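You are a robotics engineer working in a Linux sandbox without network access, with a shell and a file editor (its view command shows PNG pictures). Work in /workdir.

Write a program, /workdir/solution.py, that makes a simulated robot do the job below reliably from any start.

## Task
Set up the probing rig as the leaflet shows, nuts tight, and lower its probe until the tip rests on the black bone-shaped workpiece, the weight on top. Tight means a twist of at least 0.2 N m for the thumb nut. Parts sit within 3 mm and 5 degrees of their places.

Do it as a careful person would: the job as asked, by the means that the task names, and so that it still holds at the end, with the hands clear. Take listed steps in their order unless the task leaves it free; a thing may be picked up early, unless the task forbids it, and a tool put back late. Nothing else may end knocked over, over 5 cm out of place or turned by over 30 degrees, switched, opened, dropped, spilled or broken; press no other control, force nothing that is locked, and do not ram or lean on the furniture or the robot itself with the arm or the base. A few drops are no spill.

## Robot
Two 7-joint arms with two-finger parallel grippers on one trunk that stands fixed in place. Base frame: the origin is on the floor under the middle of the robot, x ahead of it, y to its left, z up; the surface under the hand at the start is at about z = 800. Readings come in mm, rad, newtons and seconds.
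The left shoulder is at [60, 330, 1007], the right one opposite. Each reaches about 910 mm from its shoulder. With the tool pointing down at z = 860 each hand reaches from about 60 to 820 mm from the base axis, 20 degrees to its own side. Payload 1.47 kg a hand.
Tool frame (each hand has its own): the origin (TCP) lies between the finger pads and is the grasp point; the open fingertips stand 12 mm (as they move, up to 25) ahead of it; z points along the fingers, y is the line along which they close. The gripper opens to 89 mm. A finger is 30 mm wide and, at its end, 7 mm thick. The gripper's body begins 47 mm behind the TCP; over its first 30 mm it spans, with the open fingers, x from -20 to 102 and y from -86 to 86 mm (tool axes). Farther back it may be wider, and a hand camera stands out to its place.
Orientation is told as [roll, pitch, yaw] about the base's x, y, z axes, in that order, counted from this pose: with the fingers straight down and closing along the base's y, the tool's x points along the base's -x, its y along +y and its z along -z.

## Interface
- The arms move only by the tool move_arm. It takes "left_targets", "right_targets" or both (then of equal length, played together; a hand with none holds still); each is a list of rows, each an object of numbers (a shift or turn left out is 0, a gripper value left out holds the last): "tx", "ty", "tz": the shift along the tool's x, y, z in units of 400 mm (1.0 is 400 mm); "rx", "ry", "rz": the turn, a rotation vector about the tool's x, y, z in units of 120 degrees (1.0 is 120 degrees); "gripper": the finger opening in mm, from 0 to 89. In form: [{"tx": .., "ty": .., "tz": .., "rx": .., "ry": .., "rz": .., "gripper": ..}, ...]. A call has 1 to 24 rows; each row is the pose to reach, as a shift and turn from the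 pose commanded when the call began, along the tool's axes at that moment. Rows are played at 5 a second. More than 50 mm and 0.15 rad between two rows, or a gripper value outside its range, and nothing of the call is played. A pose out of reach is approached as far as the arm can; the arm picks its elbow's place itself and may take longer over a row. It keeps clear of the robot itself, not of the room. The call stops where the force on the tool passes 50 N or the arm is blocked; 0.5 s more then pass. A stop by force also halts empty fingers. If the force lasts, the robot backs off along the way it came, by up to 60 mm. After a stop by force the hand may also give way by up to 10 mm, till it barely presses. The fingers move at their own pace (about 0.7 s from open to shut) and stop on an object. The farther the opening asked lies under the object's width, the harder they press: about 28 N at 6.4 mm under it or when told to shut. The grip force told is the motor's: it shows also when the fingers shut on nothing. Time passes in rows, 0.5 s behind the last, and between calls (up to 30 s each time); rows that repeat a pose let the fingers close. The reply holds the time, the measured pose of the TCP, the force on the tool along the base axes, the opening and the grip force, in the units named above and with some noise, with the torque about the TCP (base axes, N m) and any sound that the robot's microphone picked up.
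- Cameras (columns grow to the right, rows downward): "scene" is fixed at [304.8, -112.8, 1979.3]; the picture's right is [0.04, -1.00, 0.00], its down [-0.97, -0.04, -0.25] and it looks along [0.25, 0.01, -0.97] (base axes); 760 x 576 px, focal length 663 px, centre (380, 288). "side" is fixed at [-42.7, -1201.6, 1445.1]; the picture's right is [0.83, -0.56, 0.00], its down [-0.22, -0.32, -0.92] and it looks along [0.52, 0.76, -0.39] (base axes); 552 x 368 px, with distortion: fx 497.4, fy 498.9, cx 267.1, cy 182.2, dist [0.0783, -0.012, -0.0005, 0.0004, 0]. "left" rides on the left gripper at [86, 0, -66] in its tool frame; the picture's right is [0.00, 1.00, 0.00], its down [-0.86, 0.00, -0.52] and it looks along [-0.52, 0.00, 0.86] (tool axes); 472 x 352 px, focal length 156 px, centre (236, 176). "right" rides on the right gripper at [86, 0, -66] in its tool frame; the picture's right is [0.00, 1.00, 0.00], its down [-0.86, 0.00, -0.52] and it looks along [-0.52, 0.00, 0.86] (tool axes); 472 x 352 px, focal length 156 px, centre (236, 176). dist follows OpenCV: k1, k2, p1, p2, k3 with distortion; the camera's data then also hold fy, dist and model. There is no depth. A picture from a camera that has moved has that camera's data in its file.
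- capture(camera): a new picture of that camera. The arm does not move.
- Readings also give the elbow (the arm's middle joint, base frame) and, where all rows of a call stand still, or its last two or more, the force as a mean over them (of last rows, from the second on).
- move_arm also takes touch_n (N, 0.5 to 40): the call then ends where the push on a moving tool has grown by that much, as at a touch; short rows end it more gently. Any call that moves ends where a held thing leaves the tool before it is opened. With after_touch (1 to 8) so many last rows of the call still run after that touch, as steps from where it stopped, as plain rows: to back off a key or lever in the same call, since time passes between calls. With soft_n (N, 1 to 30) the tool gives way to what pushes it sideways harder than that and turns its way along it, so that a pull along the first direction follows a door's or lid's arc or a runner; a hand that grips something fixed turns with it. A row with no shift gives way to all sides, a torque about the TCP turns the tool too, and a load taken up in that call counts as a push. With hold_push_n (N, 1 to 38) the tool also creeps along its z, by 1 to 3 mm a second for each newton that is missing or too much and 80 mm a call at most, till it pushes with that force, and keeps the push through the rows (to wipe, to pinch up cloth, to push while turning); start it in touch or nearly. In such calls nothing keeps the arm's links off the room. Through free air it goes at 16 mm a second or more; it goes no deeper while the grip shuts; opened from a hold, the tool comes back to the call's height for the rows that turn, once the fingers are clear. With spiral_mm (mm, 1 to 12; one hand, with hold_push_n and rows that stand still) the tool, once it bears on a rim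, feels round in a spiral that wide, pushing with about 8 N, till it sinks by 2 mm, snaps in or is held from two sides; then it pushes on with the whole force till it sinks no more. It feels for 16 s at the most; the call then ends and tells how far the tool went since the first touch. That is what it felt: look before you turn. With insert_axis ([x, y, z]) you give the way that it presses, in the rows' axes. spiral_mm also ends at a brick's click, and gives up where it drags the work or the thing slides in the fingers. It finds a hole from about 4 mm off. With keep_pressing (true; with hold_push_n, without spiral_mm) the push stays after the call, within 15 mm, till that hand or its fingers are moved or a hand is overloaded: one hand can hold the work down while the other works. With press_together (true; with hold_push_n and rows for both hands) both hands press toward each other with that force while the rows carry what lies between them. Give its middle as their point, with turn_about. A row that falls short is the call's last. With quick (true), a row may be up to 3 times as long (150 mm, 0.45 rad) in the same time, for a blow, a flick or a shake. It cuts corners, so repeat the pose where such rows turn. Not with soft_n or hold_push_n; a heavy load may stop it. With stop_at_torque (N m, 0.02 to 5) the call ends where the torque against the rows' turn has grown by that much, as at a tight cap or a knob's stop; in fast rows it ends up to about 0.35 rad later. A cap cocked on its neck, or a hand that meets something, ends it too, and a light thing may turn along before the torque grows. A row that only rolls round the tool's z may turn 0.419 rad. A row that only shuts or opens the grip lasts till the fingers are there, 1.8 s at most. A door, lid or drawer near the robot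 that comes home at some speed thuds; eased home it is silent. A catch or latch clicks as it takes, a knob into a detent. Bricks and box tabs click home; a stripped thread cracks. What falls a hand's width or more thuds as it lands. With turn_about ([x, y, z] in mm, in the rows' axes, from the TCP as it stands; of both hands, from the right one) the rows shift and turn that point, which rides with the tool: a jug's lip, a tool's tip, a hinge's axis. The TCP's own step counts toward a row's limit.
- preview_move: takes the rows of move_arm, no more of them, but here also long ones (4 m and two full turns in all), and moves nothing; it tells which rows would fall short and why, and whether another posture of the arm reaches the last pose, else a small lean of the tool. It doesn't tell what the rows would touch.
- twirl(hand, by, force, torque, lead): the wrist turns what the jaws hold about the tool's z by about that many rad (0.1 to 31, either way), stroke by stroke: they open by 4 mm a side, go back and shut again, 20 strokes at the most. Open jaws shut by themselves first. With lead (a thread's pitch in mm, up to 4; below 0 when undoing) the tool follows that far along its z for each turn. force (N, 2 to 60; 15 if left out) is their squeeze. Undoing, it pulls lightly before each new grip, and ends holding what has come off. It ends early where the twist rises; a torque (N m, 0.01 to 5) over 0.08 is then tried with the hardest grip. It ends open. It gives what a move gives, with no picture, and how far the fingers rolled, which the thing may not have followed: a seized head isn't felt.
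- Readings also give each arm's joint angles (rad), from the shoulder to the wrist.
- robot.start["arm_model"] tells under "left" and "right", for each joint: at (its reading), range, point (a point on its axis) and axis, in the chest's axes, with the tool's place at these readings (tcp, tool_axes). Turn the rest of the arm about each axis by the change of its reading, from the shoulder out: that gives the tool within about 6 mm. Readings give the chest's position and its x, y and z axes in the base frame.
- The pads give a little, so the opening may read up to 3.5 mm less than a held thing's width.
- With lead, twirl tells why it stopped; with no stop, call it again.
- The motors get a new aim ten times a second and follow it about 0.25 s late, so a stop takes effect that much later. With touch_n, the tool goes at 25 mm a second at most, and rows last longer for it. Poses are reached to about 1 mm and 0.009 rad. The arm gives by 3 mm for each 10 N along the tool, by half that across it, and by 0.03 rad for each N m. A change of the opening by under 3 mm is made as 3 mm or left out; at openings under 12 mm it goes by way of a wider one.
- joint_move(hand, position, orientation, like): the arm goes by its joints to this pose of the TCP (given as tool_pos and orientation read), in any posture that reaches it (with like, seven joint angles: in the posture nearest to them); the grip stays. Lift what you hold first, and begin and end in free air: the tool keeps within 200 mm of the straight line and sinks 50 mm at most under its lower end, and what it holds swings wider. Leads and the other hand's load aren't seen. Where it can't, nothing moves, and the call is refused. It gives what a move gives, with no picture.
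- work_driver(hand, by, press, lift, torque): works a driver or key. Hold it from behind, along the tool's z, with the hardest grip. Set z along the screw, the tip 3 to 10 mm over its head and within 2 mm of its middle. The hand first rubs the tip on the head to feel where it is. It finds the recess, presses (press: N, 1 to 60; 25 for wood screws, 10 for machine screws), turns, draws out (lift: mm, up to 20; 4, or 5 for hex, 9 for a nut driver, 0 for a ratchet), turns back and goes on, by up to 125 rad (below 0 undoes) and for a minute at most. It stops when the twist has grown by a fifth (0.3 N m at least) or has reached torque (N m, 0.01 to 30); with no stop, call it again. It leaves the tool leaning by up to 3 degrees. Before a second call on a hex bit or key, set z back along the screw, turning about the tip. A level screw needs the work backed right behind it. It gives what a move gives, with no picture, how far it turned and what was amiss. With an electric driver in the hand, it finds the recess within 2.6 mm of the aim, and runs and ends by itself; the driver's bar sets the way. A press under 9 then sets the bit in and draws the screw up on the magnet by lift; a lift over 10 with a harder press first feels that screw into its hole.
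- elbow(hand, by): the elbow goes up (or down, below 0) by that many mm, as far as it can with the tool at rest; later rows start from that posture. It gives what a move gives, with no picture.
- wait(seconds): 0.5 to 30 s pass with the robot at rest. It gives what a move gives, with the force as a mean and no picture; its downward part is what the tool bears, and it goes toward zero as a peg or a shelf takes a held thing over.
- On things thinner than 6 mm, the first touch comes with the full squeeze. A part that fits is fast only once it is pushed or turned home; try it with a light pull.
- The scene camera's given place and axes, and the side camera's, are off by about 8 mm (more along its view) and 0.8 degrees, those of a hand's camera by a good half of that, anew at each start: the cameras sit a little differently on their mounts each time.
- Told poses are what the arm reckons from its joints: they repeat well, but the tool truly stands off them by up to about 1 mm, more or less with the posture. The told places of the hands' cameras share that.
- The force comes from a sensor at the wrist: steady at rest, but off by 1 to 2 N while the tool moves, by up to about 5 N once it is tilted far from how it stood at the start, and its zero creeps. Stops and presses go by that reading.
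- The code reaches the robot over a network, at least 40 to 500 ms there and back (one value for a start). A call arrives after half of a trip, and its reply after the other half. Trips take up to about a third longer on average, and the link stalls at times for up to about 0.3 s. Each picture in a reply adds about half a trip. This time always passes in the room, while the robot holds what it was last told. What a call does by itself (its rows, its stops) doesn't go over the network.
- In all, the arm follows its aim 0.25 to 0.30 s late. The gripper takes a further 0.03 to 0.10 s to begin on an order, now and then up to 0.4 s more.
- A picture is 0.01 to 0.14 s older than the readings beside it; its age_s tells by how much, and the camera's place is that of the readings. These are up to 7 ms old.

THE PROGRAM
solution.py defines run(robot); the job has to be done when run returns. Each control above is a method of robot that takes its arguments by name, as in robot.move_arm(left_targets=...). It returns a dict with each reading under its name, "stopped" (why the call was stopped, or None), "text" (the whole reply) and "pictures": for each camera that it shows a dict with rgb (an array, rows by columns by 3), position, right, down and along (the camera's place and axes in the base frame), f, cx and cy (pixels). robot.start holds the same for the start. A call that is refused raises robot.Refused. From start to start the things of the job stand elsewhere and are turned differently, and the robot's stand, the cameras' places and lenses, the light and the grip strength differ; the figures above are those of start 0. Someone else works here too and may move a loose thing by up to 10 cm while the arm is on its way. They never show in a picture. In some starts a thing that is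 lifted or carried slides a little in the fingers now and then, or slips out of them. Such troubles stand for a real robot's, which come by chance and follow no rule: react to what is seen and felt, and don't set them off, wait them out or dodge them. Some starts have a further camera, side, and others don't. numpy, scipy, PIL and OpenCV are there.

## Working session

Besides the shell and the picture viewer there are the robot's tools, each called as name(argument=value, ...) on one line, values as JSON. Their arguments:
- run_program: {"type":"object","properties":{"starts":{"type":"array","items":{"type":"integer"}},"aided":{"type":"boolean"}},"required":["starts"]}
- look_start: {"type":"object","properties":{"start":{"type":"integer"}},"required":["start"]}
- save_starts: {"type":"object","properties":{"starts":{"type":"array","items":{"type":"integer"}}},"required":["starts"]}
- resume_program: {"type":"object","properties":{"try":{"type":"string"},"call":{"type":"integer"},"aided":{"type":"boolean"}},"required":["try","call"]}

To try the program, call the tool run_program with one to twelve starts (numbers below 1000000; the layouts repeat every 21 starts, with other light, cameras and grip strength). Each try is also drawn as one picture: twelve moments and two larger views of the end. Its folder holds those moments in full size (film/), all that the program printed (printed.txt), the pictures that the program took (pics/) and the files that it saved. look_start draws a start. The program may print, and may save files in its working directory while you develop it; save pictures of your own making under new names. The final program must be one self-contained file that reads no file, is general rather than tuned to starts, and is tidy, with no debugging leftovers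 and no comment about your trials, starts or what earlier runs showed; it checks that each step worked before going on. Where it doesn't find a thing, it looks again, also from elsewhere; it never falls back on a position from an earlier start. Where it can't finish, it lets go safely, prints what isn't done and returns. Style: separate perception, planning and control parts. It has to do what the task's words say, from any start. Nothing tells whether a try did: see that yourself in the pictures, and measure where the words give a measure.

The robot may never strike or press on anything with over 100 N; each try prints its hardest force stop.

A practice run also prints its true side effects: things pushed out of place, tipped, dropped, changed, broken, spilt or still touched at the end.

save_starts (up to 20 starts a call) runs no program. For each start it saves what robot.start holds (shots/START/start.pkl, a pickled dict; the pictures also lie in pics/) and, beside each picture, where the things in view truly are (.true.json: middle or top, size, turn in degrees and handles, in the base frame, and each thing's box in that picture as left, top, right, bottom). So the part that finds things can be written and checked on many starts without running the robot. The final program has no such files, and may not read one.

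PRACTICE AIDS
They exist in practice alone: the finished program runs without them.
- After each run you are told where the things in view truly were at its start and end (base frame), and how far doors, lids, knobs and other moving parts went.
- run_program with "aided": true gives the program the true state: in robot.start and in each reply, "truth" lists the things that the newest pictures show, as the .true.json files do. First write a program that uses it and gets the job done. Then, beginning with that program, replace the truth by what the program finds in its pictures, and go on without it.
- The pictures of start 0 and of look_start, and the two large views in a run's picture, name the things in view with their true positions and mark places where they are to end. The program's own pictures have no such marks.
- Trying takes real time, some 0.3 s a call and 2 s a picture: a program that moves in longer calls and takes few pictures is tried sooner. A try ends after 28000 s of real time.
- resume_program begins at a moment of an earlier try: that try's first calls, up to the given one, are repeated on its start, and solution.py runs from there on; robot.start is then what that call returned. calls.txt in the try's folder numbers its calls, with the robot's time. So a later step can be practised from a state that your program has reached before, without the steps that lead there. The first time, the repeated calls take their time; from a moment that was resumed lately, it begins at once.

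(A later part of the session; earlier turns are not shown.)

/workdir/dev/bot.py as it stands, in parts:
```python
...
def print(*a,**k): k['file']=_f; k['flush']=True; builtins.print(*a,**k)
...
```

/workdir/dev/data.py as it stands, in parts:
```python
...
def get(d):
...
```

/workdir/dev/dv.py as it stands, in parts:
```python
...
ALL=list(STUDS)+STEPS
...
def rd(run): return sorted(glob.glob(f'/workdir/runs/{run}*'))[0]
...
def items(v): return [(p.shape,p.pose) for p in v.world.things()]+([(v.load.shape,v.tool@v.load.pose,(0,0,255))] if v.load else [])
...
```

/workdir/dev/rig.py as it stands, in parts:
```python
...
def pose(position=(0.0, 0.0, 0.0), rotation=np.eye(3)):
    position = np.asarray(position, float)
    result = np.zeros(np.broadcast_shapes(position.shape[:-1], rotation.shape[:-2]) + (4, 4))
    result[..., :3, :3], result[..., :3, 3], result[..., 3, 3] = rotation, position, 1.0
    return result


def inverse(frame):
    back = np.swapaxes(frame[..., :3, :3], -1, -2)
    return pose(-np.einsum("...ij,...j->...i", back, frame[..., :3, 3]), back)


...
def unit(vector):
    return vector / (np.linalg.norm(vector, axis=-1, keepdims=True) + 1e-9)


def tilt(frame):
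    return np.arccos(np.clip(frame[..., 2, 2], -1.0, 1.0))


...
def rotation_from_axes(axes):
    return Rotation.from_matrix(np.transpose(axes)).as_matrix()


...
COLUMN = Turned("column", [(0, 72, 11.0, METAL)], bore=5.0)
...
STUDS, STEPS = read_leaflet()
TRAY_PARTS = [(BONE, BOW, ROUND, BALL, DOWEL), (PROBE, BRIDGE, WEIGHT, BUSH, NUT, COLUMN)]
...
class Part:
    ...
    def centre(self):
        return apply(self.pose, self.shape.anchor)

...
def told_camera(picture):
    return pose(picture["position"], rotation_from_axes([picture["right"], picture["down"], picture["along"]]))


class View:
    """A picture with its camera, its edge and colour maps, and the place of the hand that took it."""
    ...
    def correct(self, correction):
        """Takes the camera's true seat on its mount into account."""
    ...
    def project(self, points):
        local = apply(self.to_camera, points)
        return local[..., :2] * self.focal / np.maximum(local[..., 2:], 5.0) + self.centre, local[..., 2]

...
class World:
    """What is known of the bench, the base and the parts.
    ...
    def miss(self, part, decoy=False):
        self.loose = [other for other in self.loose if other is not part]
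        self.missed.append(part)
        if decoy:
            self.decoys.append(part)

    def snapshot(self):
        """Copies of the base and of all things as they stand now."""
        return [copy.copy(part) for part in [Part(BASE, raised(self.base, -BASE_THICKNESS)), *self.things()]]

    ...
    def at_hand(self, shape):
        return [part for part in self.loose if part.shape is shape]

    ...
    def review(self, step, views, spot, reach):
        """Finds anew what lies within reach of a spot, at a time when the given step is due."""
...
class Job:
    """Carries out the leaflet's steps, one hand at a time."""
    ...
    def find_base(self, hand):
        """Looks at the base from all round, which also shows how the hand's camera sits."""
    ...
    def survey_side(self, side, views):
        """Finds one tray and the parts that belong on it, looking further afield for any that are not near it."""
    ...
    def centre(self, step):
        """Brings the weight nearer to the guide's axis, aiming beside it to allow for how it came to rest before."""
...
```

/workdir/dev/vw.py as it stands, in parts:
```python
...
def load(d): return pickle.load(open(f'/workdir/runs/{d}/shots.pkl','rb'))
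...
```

run_program(starts=[168,169,170,171,172,173,174,175,176,177])

```text
start 168: the program ran to its end; ended at 1406 s after 816 calls; force stops 0; side effects: none; picture: runs/037_start168/film.png
truly, at the start (base frame, mm): probing base middle [553.0, -60.0, 858.0], turned 178.0 degrees; locating dowel middle [633.0, 290.0, 827.0], turned 109.0 degrees; locating dowel middle [568.0, 432.0, 821.0], turned 144.0 degrees; locating dowel middle [640.0, 416.0, 821.0], turned 18.0 degrees; locating dowel middle [740.0, 285.0, 827.0], turned 156.0 degrees; locating dowel middle [646.0, 145.0, 827.0], turned 92.0 degrees; bone-shaped workpiece middle [770.0, 358.0, 819.0], turned -160.0 degrees; bowed workpiece middle [728.0, 185.0, 819.0], turned -90.0 degrees; round workpiece middle [658.0, 191.0, 819.0], turned 75.0 degrees; datum ball middle [587.0, 118.0, 828.0], turned 52.0 degrees; bridge column middle [677.0, -310.0, 842.0], turned -73.0 degrees; bridge column middle [691.0, -393.0, 842.0], turned -2.0 degrees; probe bridge middle [739.0, -326.0, 822.0], turned -88.0 degrees; guide bush middle [571.0, -255.0, 819.0], turned 51.0 degrees; plunger probe middle [670.0, -510.0, 821.0], turned -10.0 degrees; probe weight middle [545.0, -487.0, 807.0], turned 52.0 degrees
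truly, at the end (base frame, mm): probing base middle [553.0, -60.0, 858.0], turned 178.0 degrees; locating dowel middle [647.0, -11.0, 827.0], turned 79.0 degrees; locating dowel middle [592.0, -102.0, 827.0], turned -36.0 degrees; locating dowel middle [512.0, -99.0, 827.0], turned -27.0 degrees; locating dowel middle [523.0, -14.0, 827.0], turned 125.0 degrees; locating dowel middle [587.0, -9.0, 827.0], turned 151.0 degrees; bone-shaped workpiece middle [556.0, -101.0, 831.0], turned 178.0 degrees; bowed workpiece middle [617.0, -18.0, 831.0], turned 179.0 degrees; round workpiece middle [523.0, -15.0, 831.0], turned 60.0 degrees; datum ball middle [456.0, -12.0, 835.0], turned 66.0 degrees; bridge column middle [651.0, -104.0, 854.0], turned -60.0 degrees; bridge column middle [452.0, -96.0, 854.0], turned 27.0 degrees; probe bridge middle [552.0, -100.0, 896.0], turned -2.0 degrees; guide bush middle [552.0, -100.0, 904.0], turned 24.0 degrees; plunger probe middle [551.0, -100.0, 917.0], turned 7.0 degrees; probe weight middle [550.0, -101.0, 981.0], turned 66.0 degrees
The rig is set up.

start 169: the program ran to its end; ended at 2121 s after 1324 calls; force stops 0; side effects: none; picture: runs/037_start169/film.png
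truly, at the start (base frame, mm): probing base middle [560.0, 65.0, 858.0], turned -90.0 degrees; locating dowel middle [490.0, 475.0, 827.0], turned -90.0 degrees; locating dowel middle [473.0, 367.0, 827.0], turned 26.0 degrees; locating dowel middle [521.0, 502.0, 827.0], turned -16.0 degrees; locating dowel middle [566.0, 339.0, 827.0], turned -117.0 degrees; locating dowel middle [434.0, 301.0, 806.0], turned 90.0 degrees; bone-shaped workpiece middle [668.0, 462.0, 819.0], turned -121.0 degrees; bowed workpiece middle [628.0, 285.0, 819.0], turned -90.0 degrees; round workpiece middle [561.0, 428.0, 819.0], turned 163.0 degrees; datum ball middle [485.0, 519.0, 828.0], turned 108.0 degrees; bridge column middle [403.0, -319.0, 811.0], turned 92.0 degrees; bridge column middle [588.0, -366.0, 842.0], turned -37.0 degrees; probe bridge middle [635.0, -235.0, 822.0], turned -90.0 degrees; guide bush middle [576.0, -130.0, 818.0], turned -98.0 degrees; plunger probe middle [516.0, -120.0, 830.0], turned 154.0 degrees; probe weight middle [525.0, -388.0, 811.0], turned 47.0 degrees
truly, at the end (base frame, mm): probing base middle [560.0, 65.0, 858.0], turned -90.0 degrees; locating dowel middle [508.0, 157.0, 827.0], turned -135.0 degrees; locating dowel middle [508.0, 97.0, 827.0], turned -3.0 degrees; locating dowel middle [600.0, 25.0, 827.0], turned 28.0 degrees; locating dowel middle [600.0, 105.0, 827.0], turned -177.0 degrees; locating dowel middle [515.0, 33.0, 827.0], turned -5.0 degrees; bone-shaped workpiece middle [601.0, 69.0, 831.0], turned -90.0 degrees; bowed workpiece middle [516.0, 127.0, 831.0], turned -89.0 degrees; round workpiece middle [516.0, 33.0, 831.0], turned 88.0 degrees; datum ball middle [515.0, -33.0, 835.0], turned 33.0 degrees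; bridge column middle [601.0, -35.0, 854.0], turned -158.0 degrees; bridge column middle [600.0, 165.0, 854.0], turned 8.0 degrees; probe bridge middle [600.0, 65.0, 896.0], turned -90.0 degrees; guide bush middle [600.0, 65.0, 904.0], turned 107.0 degrees; plunger probe middle [600.0, 64.0, 917.0], turned 58.0 degrees; probe weight middle [600.0, 64.0, 981.0], turned 127.0 degrees
The rig is set up.

start 170: the program ran to its end; ended at 1966 s after 1170 calls; force stops 0; side effects: none; picture: runs/037_start170/film.png
truly, at the start (base frame, mm): probing base middle [595.0, -60.0, 858.0], turned -14.0 degrees; locating dowel middle [732.0, 211.0, 827.0], turned -163.0 degrees; locating dowel middle [732.0, 277.0, 827.0], turned -46.0 degrees; locating dowel middle [568.0, 245.0, 827.0], turned -73.0 degrees; locating dowel middle [541.0, 301.0, 821.0], turned -41.0 degrees; locating dowel middle [682.0, 285.0, 827.0], turned -65.0 degrees; bone-shaped workpiece middle [670.0, 394.0, 819.0], turned -180.0 degrees; bowed workpiece middle [723.0, 122.0, 819.0], turned 142.0 degrees; round workpiece middle [615.0, 187.0, 819.0], turned -3.0 degrees; datum ball middle [631.0, 320.0, 834.0], turned 77.0 degrees; bridge column middle [658.0, -286.0, 842.0], turned 51.0 degrees; bridge column middle [572.0, -376.0, 842.0], turned -156.0 degrees; probe bridge middle [735.0, -335.0, 822.0], turned -90.0 degrees; guide bush middle [569.0, -286.0, 818.0], turned 159.0 degrees; plunger probe middle [616.0, -215.0, 827.0], turned -103.0 degrees; probe weight middle [564.0, -468.0, 813.0], turned -22.0 degrees
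truly, at the end (base frame, mm): probing base middle [577.0, -73.0, 858.0], turned -20.0 degrees; locating dowel middle [628.0, -49.0, 827.0], turned -67.0 degrees; locating dowel middle [530.0, -111.0, 827.0], turned -98.0 degrees; locating dowel middle [592.0, -126.0, 827.0], turned -109.0 degrees; locating dowel middle [553.0, -21.0, 827.0], turned -77.0 degrees; locating dowel middle [473.0, -90.0, 827.0], turned -117.0 degrees; bone-shaped workpiece middle [587.0, -34.0, 831.0], turned -20.0 degrees; bowed workpiece middle [505.0, -94.0, 831.0], turned -20.0 degrees; round workpiece middle [593.0, -126.0, 831.0], turned 4.0 degrees; datum ball middle [655.0, -148.0, 835.0], turned 56.0 degrees; bridge column middle [685.0, -69.0, 854.0], turned 80.0 degrees; bridge column middle [497.0, -1.0, 854.0], turned -112.0 degrees; probe bridge middle [591.0, -35.0, 896.0], turned -20.0 degrees; guide bush middle [591.0, -35.0, 904.0], turned -120.0 degrees; plunger probe middle [590.0, -36.0, 917.0], turned 160.0 degrees; probe weight middle [589.0, -37.0, 981.0], turned 24.0 degrees
The rig is set up.

start 171: the program ran to its end; ended at 2133 s after 1123 calls; force stops 0; side effects: none; picture: runs/037_start171/film.png
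truly, at the start (base frame, mm): probing base middle [549.0, 13.0, 858.0], turned 7.0 degrees; locating dowel middle [707.0, 318.0, 827.0], turned -42.0 degrees; locating dowel middle [674.0, 318.0, 827.0], turned -72.0 degrees; locating dowel middle [563.0, 365.0, 827.0], turned -73.0 degrees; locating dowel middle [645.0, 379.0, 827.0], turned 11.0 degrees; locating dowel middle [576.0, 317.0, 827.0], turned -88.0 degrees; bone-shaped workpiece middle [642.0, 465.0, 818.0], turned -168.0 degrees; bowed workpiece middle [631.0, 216.0, 819.0], turned 67.0 degrees; round workpiece middle [713.0, 368.0, 819.0], turned -92.0 degrees; datum ball middle [717.0, 193.0, 834.0], turned 51.0 degrees; bridge column middle [545.0, -219.0, 842.0], turned 25.0 degrees; bridge column middle [714.0, -131.0, 836.0], turned -25.0 degrees; probe bridge middle [685.0, -285.0, 822.0], turned -90.0 degrees; guide bush middle [625.0, -374.0, 818.0], turned -93.0 degrees; plunger probe middle [609.0, -216.0, 879.0], turned -90.0 degrees; probe weight middle [498.0, -410.0, 812.0], turned 114.0 degrees
truly, at the end (base frame, mm): probing base middle [549.0, 13.0, 858.0], turned 7.0 degrees; locating dowel middle [524.0, -43.0, 827.0], turned -87.0 degrees; locating dowel middle [584.0, 57.0, 827.0], turned 136.0 degrees; locating dowel middle [587.0, -28.0, 827.0], turned -104.0 degrees; locating dowel middle [505.0, 47.0, 827.0], turned -4.0 degrees; locating dowel middle [465.0, -50.0, 827.0], turned -133.0 degrees; bone-shaped workpiece middle [540.0, 51.0, 831.0], turned 7.0 degrees; bowed workpiece middle [493.0, -40.0, 831.0], turned 6.0 degrees; round workpiece middle [587.0, -29.0, 831.0], turned -121.0 degrees; datum ball middle [652.0, -20.0, 835.0], turned -23.0 degrees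; bridge column middle [644.0, 65.0, 854.0], turned 57.0 degrees; bridge column middle [445.0, 40.0, 854.0], turned 6.0 degrees; probe bridge middle [544.0, 53.0, 896.0], turned 7.0 degrees; guide bush middle [544.0, 53.0, 903.0], turned 24.0 degrees; plunger probe middle [544.0, 53.0, 917.0], turned -114.0 degrees; probe weight middle [544.0, 53.0, 981.0], turned 156.0 degrees
Trying again: the nut is not on its seat
The rig is set up.

start 172: the program ran to its end; ended at 1438 s after 949 calls; force stops 0; side effects: none; picture: runs/037_start172/film.png
truly, at the start (base frame, mm): probing base middle [483.0, 132.0, 858.0], turned -9.0 degrees; locating dowel middle [457.0, 488.0, 827.0], turned 34.0 degrees; locating dowel middle [671.0, 318.0, 821.0], turned 107.0 degrees; locating dowel middle [444.0, 368.0, 821.0], turned 17.0 degrees; locating dowel middle [433.0, 267.0, 806.0], turned 109.0 degrees; locating dowel middle [540.0, 491.0, 827.0], turned 79.0 degrees; bone-shaped workpiece middle [650.0, 517.0, 819.0], turned 93.0 degrees; bowed workpiece middle [546.0, 307.0, 819.0], turned 91.0 degrees; round workpiece middle [544.0, 394.0, 819.0], turned 174.0 degrees; datum ball middle [443.0, 530.0, 828.0], turned 8.0 degrees; bridge column middle [539.0, -251.0, 817.0], turned -144.0 degrees; bridge column middle [541.0, -369.0, 811.0], turned -5.0 degrees; probe bridge middle [635.0, -185.0, 822.0], turned -90.0 degrees; guide bush middle [578.0, -33.0, 813.0], turned 101.0 degrees; plunger probe middle [533.0, -173.0, 824.0], turned -35.0 degrees; probe weight middle [464.0, -303.0, 813.0], turned -114.0 degrees
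truly, at the end (base frame, mm): probing base middle [483.0, 132.0, 858.0], turned -9.0 degrees; locating dowel middle [443.0, 85.0, 827.0], turned -11.0 degrees; locating dowel middle [529.0, 166.0, 827.0], turned -91.0 degrees; locating dowel middle [449.0, 178.0, 827.0], turned -1.0 degrees; locating dowel middle [508.0, 83.0, 827.0], turned 125.0 degrees; locating dowel middle [384.0, 95.0, 827.0], turned 33.0 degrees; bone-shaped workpiece middle [486.0, 173.0, 831.0], turned -8.0 degrees; bowed workpiece middle [415.0, 97.0, 831.0], turned -10.0 degrees; round workpiece middle [508.0, 82.0, 831.0], turned 85.0 degrees; datum ball middle [573.0, 73.0, 835.0], turned -66.0 degrees; bridge column middle [588.0, 157.0, 854.0], turned -102.0 degrees; bridge column middle [389.0, 187.0, 854.0], turned -176.0 degrees; probe bridge middle [488.0, 172.0, 896.0], turned 171.0 degrees; guide bush middle [489.0, 172.0, 904.0], turned 91.0 degrees; plunger probe middle [489.0, 172.0, 917.0], turned 39.0 degrees; probe weight middle [490.0, 172.0, 981.0], turned -68.0 degrees
The rig is set up.

start 173: the program ran to its end; ended at 6071 s after 3301 calls; force stops 0; side effects: none; picture: runs/037_start173/film.png
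truly, at the start (base frame, mm): probing base middle [536.0, 73.0, 858.0], turned -90.0 degrees; locating dowel middle [463.0, 298.0, 827.0], turned -1.0 degrees; locating dowel middle [458.0, 330.0, 827.0], turned 27.0 degrees; locating dowel middle [516.0, 207.0, 818.0], turned 137.0 degrees; locating dowel middle [444.0, 452.0, 821.0], turned -81.0 degrees; locating dowel middle [515.0, 331.0, 827.0], turned 141.0 degrees; bone-shaped workpiece middle [630.0, 429.0, 819.0], turned -90.0 degrees; bowed workpiece middle [637.0, 278.0, 819.0], turned 110.0 degrees; round workpiece middle [567.0, 432.0, 819.0], turned 70.0 degrees; datum ball middle [476.0, 561.0, 811.0], turned -176.0 degrees; bridge column middle [422.0, -160.0, 811.0], turned -90.0 degrees; bridge column middle [536.0, -313.0, 842.0], turned 77.0 degrees; probe bridge middle [641.0, -280.0, 822.0], turned 81.0 degrees; guide bush middle [445.0, -297.0, 813.0], turned -179.0 degrees; plunger probe middle [549.0, -259.0, 827.0], turned 73.0 degrees; probe weight middle [440.0, -373.0, 810.0], turned 58.0 degrees
truly, at the end (base frame, mm): probing base middle [536.0, 73.0, 858.0], turned -90.0 degrees; locating dowel middle [485.0, 165.0, 827.0], turned -29.0 degrees; locating dowel middle [576.0, 33.0, 827.0], turned 146.0 degrees; locating dowel middle [491.0, 41.0, 827.0], turned 169.0 degrees; locating dowel middle [576.0, 112.0, 827.0], turned -156.0 degrees; locating dowel middle [484.0, 105.0, 827.0], turned -81.0 degrees; bone-shaped workpiece middle [576.0, 76.0, 831.0], turned -90.0 degrees; bowed workpiece middle [492.0, 135.0, 831.0], turned -91.0 degrees; round workpiece middle [491.0, 41.0, 831.0], turned 11.0 degrees; datum ball middle [491.0, -25.0, 835.0], turned 135.0 degrees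; bridge column middle [577.0, 173.0, 854.0], turned 73.0 degrees; bridge column middle [576.0, -27.0, 854.0], turned -77.0 degrees; probe bridge middle [576.0, 73.0, 896.0], turned -91.0 degrees; guide bush middle [576.0, 73.0, 904.0], turned -47.0 degrees; plunger probe middle [576.0, 73.0, 917.0], turned 92.0 degrees; probe weight middle [575.0, 71.0, 981.0], turned -124.0 degrees
Trying again: the dowel slipped
Trying again: the dowel is not seen in its place
Trying again: the datum ball slipped
Trying again: the column slipped
Trying again: the column was not found
Trying again: the probe is not where it was
The rig is set up.

start 174: the program ran to its end; ended at 1973 s after 1160 calls; force stops 0; side effects: none; picture: runs/037_start174/film.png
truly, at the start (base frame, mm): probing base middle [660.0, -35.0, 858.0], turned -90.0 degrees; locating dowel middle [534.0, 186.0, 806.0], turned -96.0 degrees; locating dowel middle [641.0, 239.0, 827.0], turned 158.0 degrees; locating dowel middle [629.0, 274.0, 827.0], turned 46.0 degrees; locating dowel middle [775.0, 256.0, 821.0], turned -122.0 degrees; locating dowel middle [679.0, 217.0, 827.0], turned 35.0 degrees; bone-shaped workpiece middle [745.0, 353.0, 819.0], turned 151.0 degrees; bowed workpiece middle [728.0, 185.0, 819.0], turned -90.0 degrees; round workpiece middle [562.0, 135.0, 819.0], turned 115.0 degrees; datum ball middle [516.0, 384.0, 811.0], turned -87.0 degrees; bridge column middle [638.0, -356.0, 842.0], turned -128.0 degrees; bridge column middle [513.0, -394.0, 811.0], turned 90.0 degrees; probe bridge middle [735.0, -335.0, 822.0], turned -90.0 degrees; guide bush middle [684.0, -184.0, 813.0], turned -73.0 degrees; plunger probe middle [583.0, -298.0, 827.0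], turned 138.0 degrees; probe weight middle [594.0, -485.0, 811.0], turned 10.0 degrees
truly, at the end (base frame, mm): probing base middle [652.0, -30.0, 858.0], turned -86.0 degrees; locating dowel middle [610.0, -66.0, 827.0], turned 138.0 degrees; locating dowel middle [695.0, -67.0, 827.0], turned 162.0 degrees; locating dowel middle [598.0, -3.0, 827.0], turned 19.0 degrees; locating dowel middle [593.0, 57.0, 827.0], turned -148.0 degrees; locating dowel middle [689.0, 12.0, 827.0], turned 100.0 degrees; bone-shaped workpiece middle [691.0, -23.0, 831.0], turned -86.0 degrees; bowed workpiece middle [603.0, 28.0, 831.0], turned -85.0 degrees; round workpiece middle [610.0, -65.0, 831.0], turned 104.0 degrees; datum ball middle [615.0, -131.0, 835.0], turned -156.0 degrees; bridge column middle [685.0, 73.0, 854.0], turned -97.0 degrees; bridge column middle [700.0, -127.0, 854.0], turned 55.0 degrees; probe bridge middle [692.0, -27.0, 896.0], turned 94.0 degrees; guide bush middle [692.0, -27.0, 904.0], turned -29.0 degrees; plunger probe middle [691.0, -28.0, 917.0], turned 36.0 degrees; probe weight middle [691.0, -29.0, 981.0], turned 76.0 degrees
The rig is set up.

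start 175: the program ran to its end; ended at 1698 s after 1040 calls; force stops 0; side effects: none; picture: runs/037_start175/film.png
truly, at the start (base frame, mm): probing base middle [624.0, 58.0, 858.0], turned 177.0 degrees; locating dowel middle [734.0, 328.0, 827.0], turned 58.0 degrees; locating dowel middle [664.0, 494.0, 827.0], turned -5.0 degrees; locating dowel middle [598.0, 464.0, 821.0], turned -150.0 degrees; locating dowel middle [670.0, 409.0, 827.0], turned 143.0 degrees; locating dowel middle [606.0, 304.0, 827.0], turned 37.0 degrees; bone-shaped workpiece middle [830.0, 476.0, 817.0], turned 60.0 degrees; bowed workpiece middle [778.0, 285.0, 819.0], turned -90.0 degrees; round workpiece middle [705.0, 270.0, 819.0], turned -90.0 degrees; datum ball middle [638.0, 183.0, 811.0], turned 11.0 degrees; bridge column middle [660.0, -181.0, 842.0], turned 91.0 degrees; bridge column middle [734.0, -321.0, 842.0], turned -96.0 degrees; probe bridge middle [792.0, -303.0, 822.0], turned -90.0 degrees; guide bush middle [697.0, -221.0, 819.0], turned -89.0 degrees; plunger probe middle [711.0, -68.0, 821.0], turned 71.0 degrees; probe weight middle [729.0, -389.0, 811.0], turned 105.0 degrees
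truly, at the end (base frame, mm): probing base middle [583.0, 79.0, 858.0], turned 177.0 degrees; locating dowel middle [553.0, 125.0, 827.0], turned 42.0 degrees; locating dowel middle [618.0, 129.0, 827.0], turned -29.0 degrees; locating dowel middle [542.0, 41.0, 827.0], turned 168.0 degrees; locating dowel middle [678.0, 127.0, 827.0], turned 131.0 degrees; locating dowel middle [621.0, 37.0, 827.0], turned -112.0 degrees; bone-shaped workpiece middle [585.0, 39.0, 831.0], turned 177.0 degrees; bowed workpiece middle [648.0, 121.0, 831.0], turned 177.0 degrees; round workpiece middle [554.0, 125.0, 831.0], turned -118.0 degrees; datum ball middle [487.0, 128.0, 835.0], turned -94.0 degrees; bridge column middle [482.0, 44.0, 854.0], turned 120.0 degrees; bridge column middle [682.0, 35.0, 854.0], turned -66.0 degrees; probe bridge middle [582.0, 40.0, 896.0], turned 177.0 degrees; guide bush middle [581.0, 39.0, 904.0], turned 122.0 degrees; plunger probe middle [581.0, 39.0, 917.0], turned -50.0 degrees; probe weight middle [580.0, 39.0, 981.0], turned -176.0 degrees
The rig is set up.

start 176: the program ran to its end; ended at 2316 s after 1110 calls; force stops 0; side effects: none; picture: runs/037_start176/film.png
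truly, at the start (base frame, mm): probing base middle [459.0, -83.0, 858.0], turned -157.0 degrees; locating dowel middle [503.0, 393.0, 821.0], turned -68.0 degrees; locating dowel middle [460.0, 284.0, 827.0], turned 141.0 degrees; locating dowel middle [686.0, 250.0, 806.0], turned 90.0 degrees; locating dowel middle [463.0, 54.0, 806.0], turned 163.0 degrees; locating dowel middle [581.0, 206.0, 827.0], turned -145.0 degrees; bone-shaped workpiece middle [621.0, 325.0, 819.0], turned -24.0 degrees; bowed workpiece middle [625.0, 120.0, 819.0], turned -73.0 degrees; round workpiece middle [555.0, 120.0, 819.0], turned -90.0 degrees; datum ball middle [540.0, 189.0, 834.0], turned 27.0 degrees; bridge column middle [651.0, -579.0, 811.0], turned -180.0 degrees; bridge column middle [576.0, -392.0, 842.0], turned 26.0 degrees; probe bridge middle [635.0, -385.0, 822.0], turned -90.0 degrees; guide bush middle [456.0, -403.0, 818.0], turned -21.0 degrees; plunger probe middle [467.0, -335.0, 827.0], turned 97.0 degrees; probe weight middle [468.0, -488.0, 813.0], turned 135.0 degrees
truly, at the end (base frame, mm): probing base middle [459.0, -83.0, 858.0], turned -157.0 degrees; locating dowel middle [512.0, -104.0, 827.0], turned 144.0 degrees; locating dowel middle [438.0, -135.0, 827.0], turned 143.0 degrees; locating dowel middle [469.0, -23.0, 827.0], turned 86.0 degrees; locating dowel middle [412.0, -53.0, 827.0], turned 157.0 degrees; locating dowel middle [524.0, 0.0, 827.0], turned -159.0 degrees; bone-shaped workpiece middle [479.0, -119.0, 831.0], turned -157.0 degrees; bowed workpiece middle [499.0, -19.0, 831.0], turned -157.0 degrees; round workpiece middle [412.0, -53.0, 831.0], turned -106.0 degrees; datum ball middle [352.0, -79.0, 835.0], turned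 -23.0 degrees; bridge column middle [382.0, -159.0, 854.0], turned 122.0 degrees; bridge column middle [566.0, -81.0, 854.0], turned 54.0 degrees; probe bridge middle [475.0, -119.0, 896.0], turned 23.0 degrees; guide bush middle [475.0, -120.0, 904.0], turned 154.0 degrees; plunger probe middle [474.0, -120.0, 917.0], turned -15.0 degrees; probe weight middle [474.0, -121.0, 981.0], turned -179.0 degrees
Trying again: the dowel is not seen in its place
Trying again: the datum ball did not go home
The rig is set up.

start 177: the program ran to its end; ended at 1578 s after 1005 calls; force stops 0; side effects: none; picture: runs/037_start177/film.png
truly, at the start (base frame, mm): probing base middle [660.0, 65.0, 858.0], turned -90.0 degrees; locating dowel middle [616.0, 332.0, 827.0], turned -100.0 degrees; locating dowel middle [644.0, 354.0, 827.0], turned -90.0 degrees; locating dowel middle [620.0, 520.0, 821.0], turned 16.0 degrees; locating dowel middle [772.0, 275.0, 821.0], turned 85.0 degrees; locating dowel middle [643.0, 474.0, 827.0], turned -123.0 degrees; bone-shaped workpiece middle [772.0, 457.0, 818.0], turned -92.0 degrees; bowed workpiece middle [728.0, 285.0, 819.0], turned -90.0 degrees; round workpiece middle [641.0, 229.0, 819.0], turned 13.0 degrees; datum ball middle [709.0, 518.0, 828.0], turned 90.0 degrees; bridge column middle [637.0, -235.0, 842.0], turned -2.0 degrees; bridge column middle [681.0, -329.0, 842.0], turned 40.0 degrees; probe bridge middle [731.0, -258.0, 822.0], turned 92.0 degrees; guide bush middle [630.0, -352.0, 818.0], turned -133.0 degrees; plunger probe middle [647.0, -117.0, 832.0], turned -139.0 degrees; probe weight middle [551.0, -384.0, 811.0], turned 152.0 degrees
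truly, at the end (base frame, mm): probing base middle [639.0, 57.0, 858.0], turned -100.0 degrees; locating dowel middle [672.0, 11.0, 827.0], turned -15.0 degrees; locating dowel middle [594.0, 98.0, 827.0], turned -116.0 degrees; locating dowel middle [604.0, 157.0, 827.0], turned -32.0 degrees; locating dowel middle [589.0, 34.0, 827.0], turned 89.0 degrees; locating dowel middle [686.0, 89.0, 827.0], turned 152.0 degrees; bone-shaped workpiece middle [680.0, 54.0, 831.0], turned -100.0 degrees; bowed workpiece middle [607.0, 126.0, 831.0], turned -100.0 degrees; round workpiece middle [590.0, 34.0, 831.0], turned 92.0 degrees; datum ball middle [577.0, -31.0, 835.0], turned -38.0 degrees; bridge column middle [661.0, -49.0, 854.0], turned 12.0 degrees; bridge column middle [697.0, 148.0, 854.0], turned 174.0 degrees; probe bridge middle [679.0, 50.0, 896.0], turned 79.0 degrees; guide bush middle [678.0, 50.0, 904.0], turned 177.0 degrees; plunger probe middle [678.0, 50.0, 917.0], turned -35.0 degrees; probe weight middle [676.0, 51.0, 981.0], turned -56.0 degrees
Trying again: the probe slipped
The rig is set up.
```

```bash
cd /workdir; ls runs/037_start173 runs/037_start173/film; cat runs/037_start173/printed.txt; head -5 runs/037_start173/calls.txt | cut -c1-200; ls runs/037_start173/pics | wc -l; ls runs/037_start173/pics | tail -4; du -sh runs; df -h /workdir | tail -1
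```

```text
runs/037_start173:
calls.txt
film
film.png
pics
printed.txt
solution.py

runs/037_start173/film:
00_0s.png
01_89s.png
02_316s.png
03_753s.png
04_1132s.png
05_1717s.png
06_2313s.png
07_2892s.png
08_3315s.png
09_4059s.png
10_4970s.png
11_6071s.png
Trying again: the dowel slipped
Trying again: the dowel is not seen in its place
Trying again: the datum ball slipped
Trying again: the column slipped
Trying again: the column was not found
Trying again: the probe is not where it was
The rig is set up.
1 3.0 s joint_move
2 6.2 s joint_move
3 6.6 s capture
4 9.9 s joint_move
5 11.7 s joint_move
1426
995_left.json
995_left.png
999_left.json
999_left.png
13G	runs
/dev/vda        252G   15G   67G  18% /
```

View /workdir/runs/037_start173/film.png

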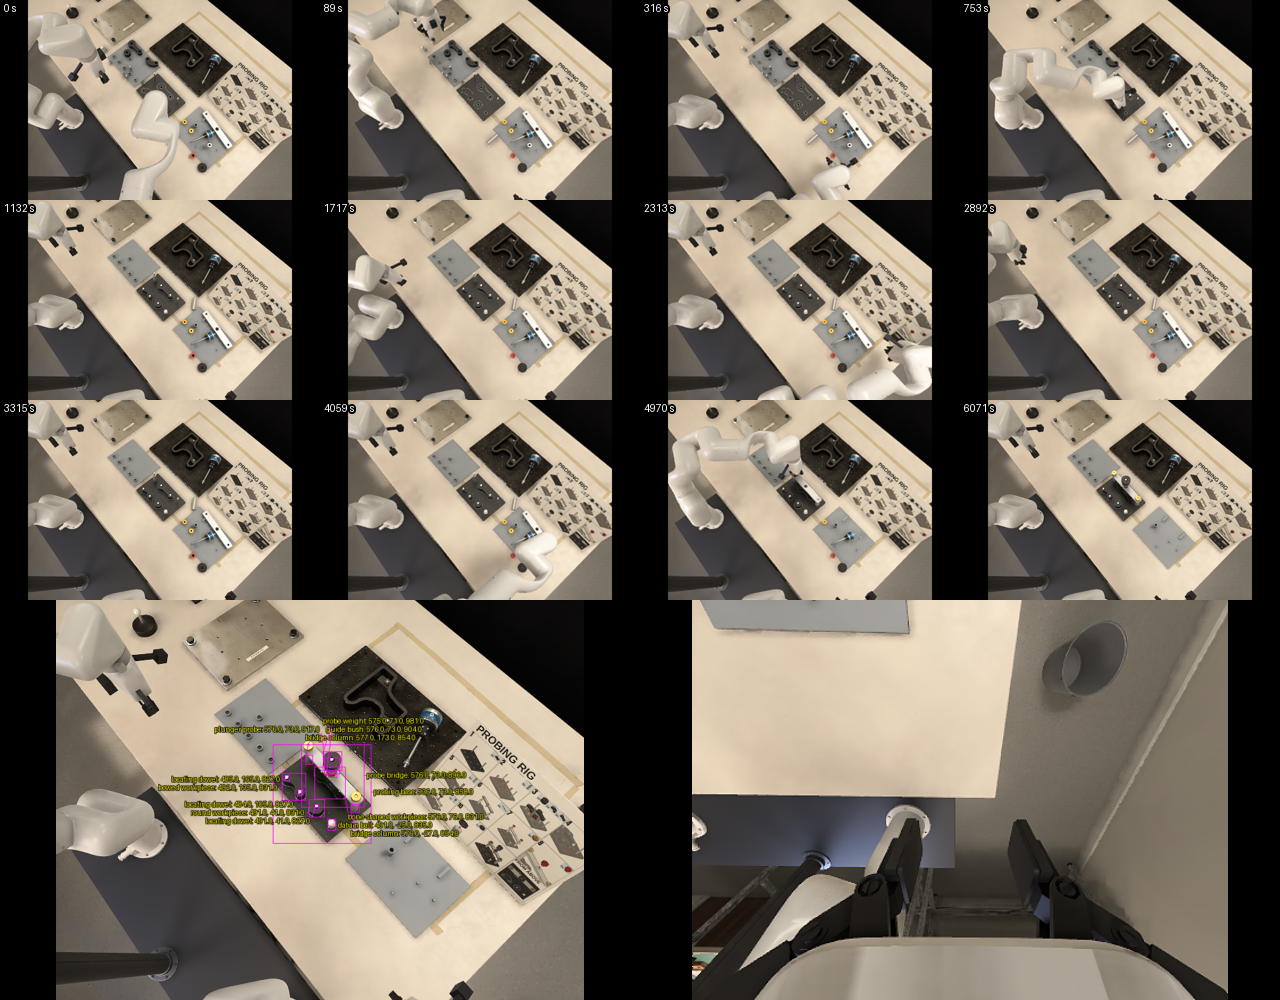

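```bash
cd /workdir; cat runs/037_start173/pics/999_left.json | head -c 700; echo; python3 - <<'X'
import json,glob,os,numpy as np
d='runs/037_start173'
T={int(l.split()[0]):float(l.split()[1]) for l in open(d+'/calls.txt')}
P=sorted((int(os.path.basename(f).split('_')[0]),f) for f in glob.glob(d+'/pics/*.json'))
print([ (n,int(T.get(n,0))) for n,f in P if 'scene' in f])
for n,f in P:
    if 1000<T.get(n,0)<1420:
        j=json.load(open(f)); p=np.array(j['position']); a=np.array(j['along']); dn=np.array(j['down']); v=a-0.19*dn; q=p+v*(810-p[2])/v[2]
        print(n,int(T[n]),f.split('_')[-1][0],p.round(0),q[:2].round(0),end=' | ')
X
```

```text
{"position": [467.5, 537.9, 1019.6], "right": [0.184, -0.983, 0.0018], "down": [-0.9474, -0.1769, 0.2666], "along": [-0.2617, -0.0508, -0.9638], "f": 156.2, "cx": 236.0, "cy": 176.0, "age_s": 0.091}
[(0, 0), (4, 9), (678, 1228), (909, 1650), (1113, 1987), (1439, 2596), (1669, 3023), (1896, 3439), (2102, 3788), (2427, 4389)]
552 1002 l [ 543.  597. 1022.] [473. 559.] | 555 1008 l [ 474.  550. 1035.] [477. 559.] | 558 1014 l [415. 607. 989.] [481. 558.] | 562 1021 l [470. 655. 929.] [474. 564.] | 566 1027 l [467. 655. 895.] [472. 591.] | 576 1046 l [440. -56. 998.] [667.  79.] | 579 1051 l [439. -56. 974.] [638.  61.] | 589 1068 l [438. -56. 990.] [665.  80.] | 592 1073 l [ 439.  -56. 1025.] [710. 105.] | 599 1086 r [ 598. -313. 1032.] [ 577. -313.] | 602 1093 r [ 598. -313.  997.] [ 580. -313.] | 614 1118 r [640. -78. 987.] [632.   3.] | 617 1124 r [ 623.    4. 1034.] [632.   2.] | 621 1128 r [ 698.   38. 1021.] [630.  -1.] | 624 1135 r [ 630.   -9. 1034.] [632.  -0.] | 628 1140 r [569.  47. 987.] [635.   0.] | 632 1145 r [ 675. -121.  964.] [648. -86.] | 636 1151 r [672. -62. 937.] [648. -84.] | 639 1157 r [644. -68. 970.] [647.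 -85.] | 646 1171 l [ 535. -159.  940.] [ 459. -158.] | 649 1176 l [ 534. -163.  905.] [ 478. -163.] | 660 1196 l [ 613.  232. 1109.] [ 365. -210.] | 663 1200 l [ 612.  232. 1084.] [ 385. -173.] | 673 1220 l [ 609.  231. 1012.] [446. -70.] | 676 1225 l [ 609.  231. 1047.] [ 418. -121.] | 678 1228 s [ 256. -281. 1985.] [719. 262.] | 681 1233 l [362. 556. 989.] [330. 630.] | 684 1237 l [ 320.  628. 1035.] [330. 627.] | 687 1241 l [ 382.  684. 1022.] [329. 625.] | 690 1250 l [ 332.  617. 1035.] [331. 626.] | 693 1254 l [257. 652. 988.] [335. 627.] | 699 1264 r [ 642. -192.  988.] [ 648. -110.] | 702 1269 r [ 640. -108. 1034.] [ 648. -113.] | 705 1274 r [ 720.  -87. 1021.] [ 647. -115.] | 708 1278 r [ 644. -123. 1034.] [ 649. -114.] | 711 1284 r [594. -57. 988.] [ 651. -114.] | 716 1291 r [ 287. -504.  988.] [ 347. -449.] | 719 1298 r [ 356. -478. 1033.] [ 345. -450.] | 722 1303 r [ 415. -481. 1021.] [ 343. -451.] | 725 1307 r [ 371. -440. 1033.] [ 343. -452.] | 728 1311 r [ 343. -373.  988.] [ 345. -454.] | 732 1317 r [ 430. -603.  988.] [ 494. -553.] | 735 1324 r [ 488. -545. 1034.] [ 491. -554.] | 738 1329 r [ 558. -590. 1021.] [ 489. -554.] | 741 1333 r [ 482. -558. 1034.] [ 491. -555.] | 744 1338 r [ 495. -476.  988.] [ 492. -557.] | 748 1344 l [ 488.  292. 1014.] [452. 253.] | 753 1353 l [ 574.  208. 1014.] [552. 256.] | 757 1360 l [ 680.  294. 1014.] [646. 254.] | 761 1366 l [ 680.  355. 1014.] [646. 396.] | 765 1373 l [ 574.  442. 1014.] [552. 393.] | 769 1379 l [ 487.  357. 1014.] [451. 396.] | 773 1386 l [ 457.  586. 1014.] [452. 533.] | 777 1393 l [ 595.  505. 1014.] [551. 535.] | 781 1399 l [ 660.  585. 1014.] [647. 534.] | 785 1406 l [ 648.  600. 1014.] [601. 625.] | 789 1413 l [ 426.  696. 1014.] [433. 643.] | 793 1419 l [ 343.  554. 1014.] [291. 565.] | 
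```

```bash
cd /workdir; python3 - <<'X'
import cv2,numpy as np
d='runs/037_start173/pics/'
ims=[cv2.resize(cv2.imread(d+f'{n}_right.png'),None,fx=1.35,fy=1.35,interpolation=cv2.INTER_CUBIC) for n in (632,636,699,702,705,711)]
cv2.imwrite('pics/a.png',np.vstack([np.hstack(ims[i:i+2]) for i in (0,2,4)]))
X
```

```text
(no output)
```

View /workdir/pics/a.png

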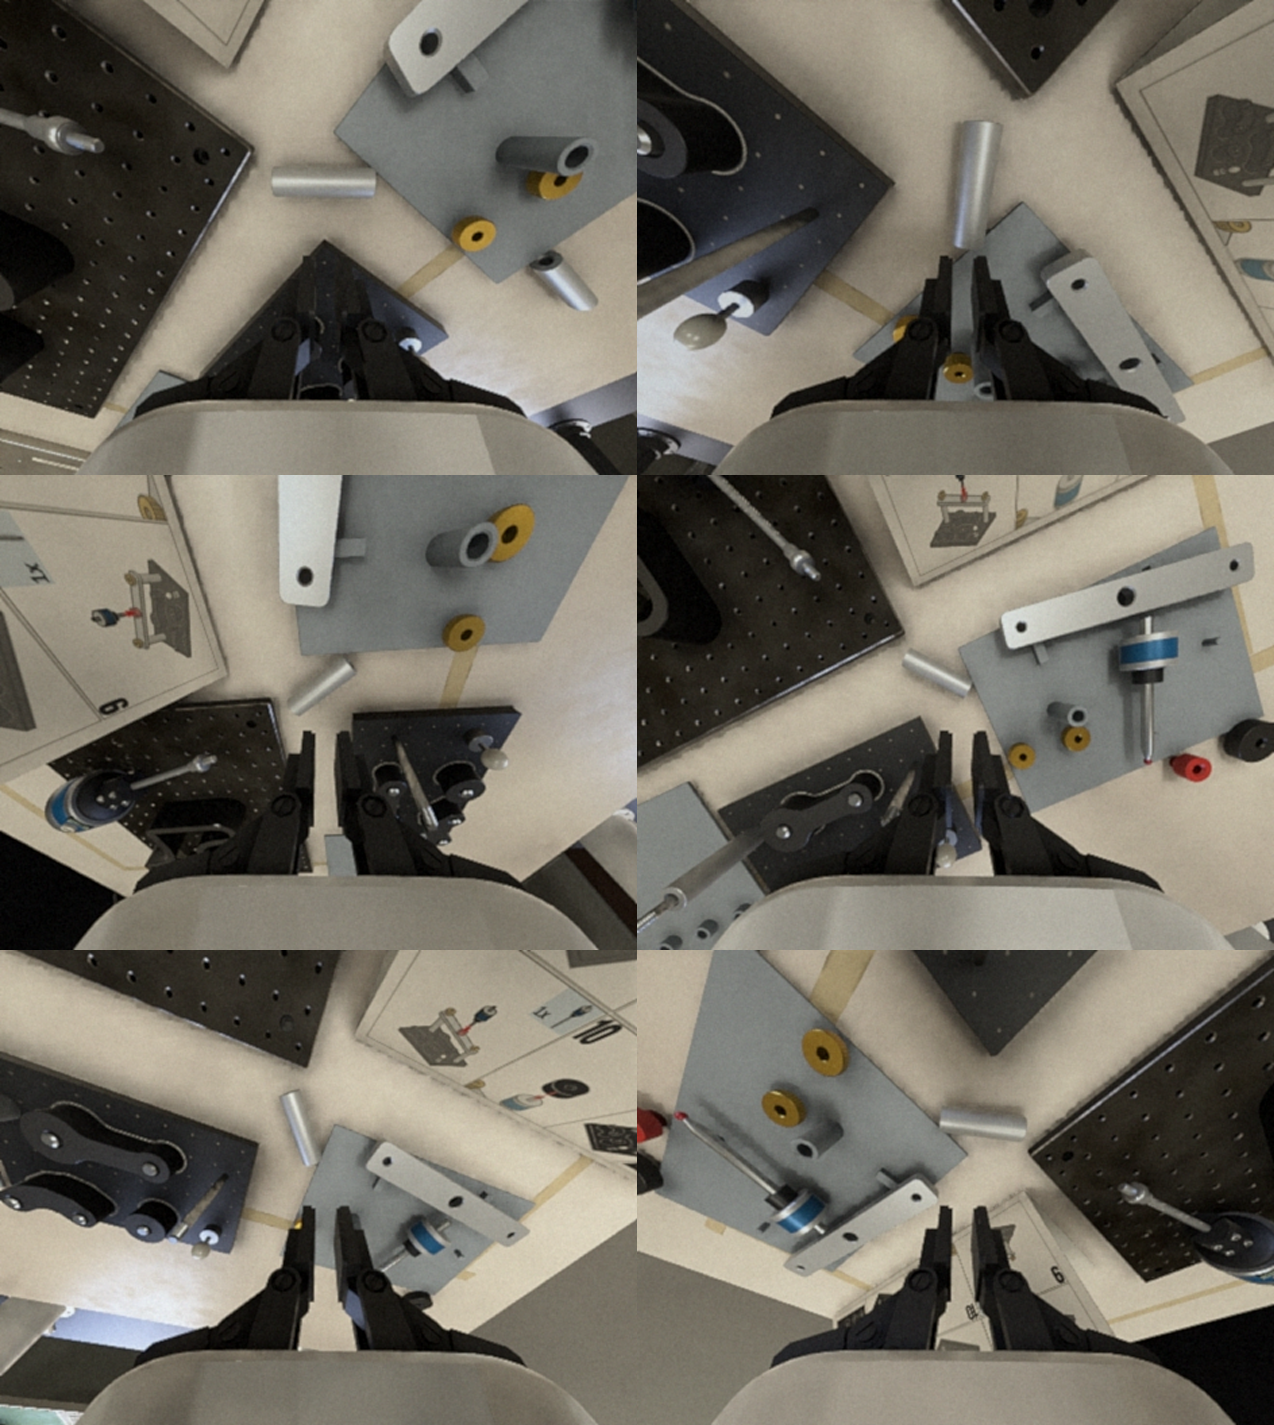

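```bash
cd /workdir/dev; cat > fv.py <<'X'
"""Rebuilds views and a world from the pictures of a run of the final build."""
from dv import *
import json
class Run:
    def __init__(s,run):
        s.d=rd(run); s.P=sorted((int(os.path.basename(f).split('_')[0]),f.split('_')[-1][:-5]) for f in glob.glob(s.d+'/pics/*.json'))
        s.T={int(l.split()[0]):float(l.split()[1]) for l in open(s.d+'/calls.txt')}
        s.seat={}; s.mount=pose([86,0,-66],rotation_from_axes([[0,1,0],unit(np.array([-.857,0,-.515])),unit(np.array([-.515,0,.857]))]))
    def pic(s,n,cam):
        p=json.load(open(f'{s.d}/pics/{n:03d}_{cam}.json')); p['rgb']=cv2.imread(f'{s.d}/pics/{n:03d}_{cam}.png')[...,::-1].copy(); return p
    def view(s,n,opening=88.8):
        cam=[c for k,c in s.P if k==n][0]; p=s.pic(n,cam); told=told_camera(p)
        v=View(p,told) if cam=='scene' else View(p,told,s.seat.get(cam,np.eye(4)),told@inverse(s.mount),opening)
        v.rgb=p['rgb']; v.n=n; return v
    def views(s,a,b,opening=88.8): return [s.view(n,opening) for n,c in s.P if a<=n<=b and c!='scene']
    def survey(s):
        job=Job.__new__(Job); job.sweeps=0; seq=[(n,c) for n,c in s.P if n>0]
        job.first_scene=s.view(seq.pop(0)[0]); job.world=World(job.first_scene)
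        class H:
            def __init__(h,name): h.name=name
            def look_from(h,terrain,target,vantages):
                out=[]
                for _ in vantages:
                    if seq[0][1]==h.name:
                        v=s.view(seq[0][0]); v.correct(h.seat); px,dp=v.project(target)
                        if np.abs(px-v.centre-[0,-30]).max()<22: out.append(v); seq.pop(0)
                return out
        job.hands=[H('left'),H('right')]; job.take_turn=lambda h:h
        for side,h in enumerate(job.hands):
            job.survey_side(side,job.find_base(h)); s.seat[h.name]=h.seat
        job.world.unexplored=[]; job.first_things=job.world.snapshot(); s.next=seq[0]; s.job=job
        return job.world
def found(w): return ' '.join(f'{p.shape.name[:4]} {p.centre.round(0)} t{np.degrees(tilt(p.pose)):.0f} {p.support:.2f};' for p in w.loose)
X
cat > f1.py <<'X'
from fv import *
R=Run('037_start173'); w=R.survey(); print(R.next,found(w),w.base[:3,3],w.bench[:3,3],[t[:3,3] for t in w.trays])
for s in STEPS[:9]: w.mounted[s]=pose(s.place)
w.loose=[p for p in w.loose if p.shape in TRAY_PARTS[1] and not (p.shape is COLUMN and tilt(p.pose)<0.1)]
pickle.dump((R.seat,dict(base=w.base,bench=w.bench,trays=list(w.trays),loose=[(p.shape.name,p.pose,p.support,p.examined) for p in w.loose],mounted={ALL.index(s):P for s,P in w.mounted.items()},unexplored=[])),open('f1.pkl','wb'))
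w.review(STEPS[9],R.views(614,628,15),np.array([632,0,815.]),150.); print(found(w))
for p in w.at_hand(COLUMN):
    if p.centre[0]>600: w.miss(p); w.review(STEPS[9],R.views(632,639,15),p.centre,35.); print(found(w))
X
time python3 f1.py
```

```text
(149, 'right') bone [631. 429. 819.] t0 0.72; bowe [638. 278. 819.] t0 0.71; roun [568. 432. 819.] t0 0.75; datu [477. 561. 811.] t91 0.45; dowe [445. 451. 821.] t0 0.72; dowe [459. 329. 827.] t0 0.67; dowe [464. 297. 827.] t0 0.64; dowe [516. 330. 827.] t0 0.64; dowe [517. 207. 818.] t49 0.50; prob [ 588. -271.  827.] t90 0.45; brid [ 640. -280.  821.] t0 0.67; weig [ 440. -372.  811.] t10 0.62; guid [ 445. -296.  813.] t0 0.64; thum [ 535. -134.  814.] t0 0.58; thum [ 529. -194.  814.] t0 0.50; colu [ 535. -313.  842.] t0 0.56; colu [ 422. -159.  811.] t90 0.46; [535.69  73.18 818.  ] [560.71  63.88 800.  ] [array([561.35, 364.54, 800.  ]), array([ 562.2 , -259.31,  800.  ])]
prob [ 588. -271.  827.] t90 0.45; brid [ 640. -280.  821.] t0 0.67; weig [ 440. -372.  811.] t10 0.62; guid [ 445. -296.  813.] t0 0.64; thum [ 535. -134.  814.] t0 0.58; thum [ 529. -194.  814.] t0 0.50; colu [ 422. -159.  811.] t90 0.46; colu [647. -85. 806.] t90 0.51;
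prob [ 588. -271.  827.] t90 0.45; brid [ 640. -280.  821.] t0 0.67; weig [ 440. -372.  811.] t10 0.62; guid [ 445. -296.  813.] t0 0.64; thum [ 535. -134.  814.] t0 0.58; thum [ 529. -194.  814.] t0 0.50; colu [ 422. -159.  811.] t90 0.46;
real	2m0.053s
user	2m20.153s
sys	0m0.669s
```

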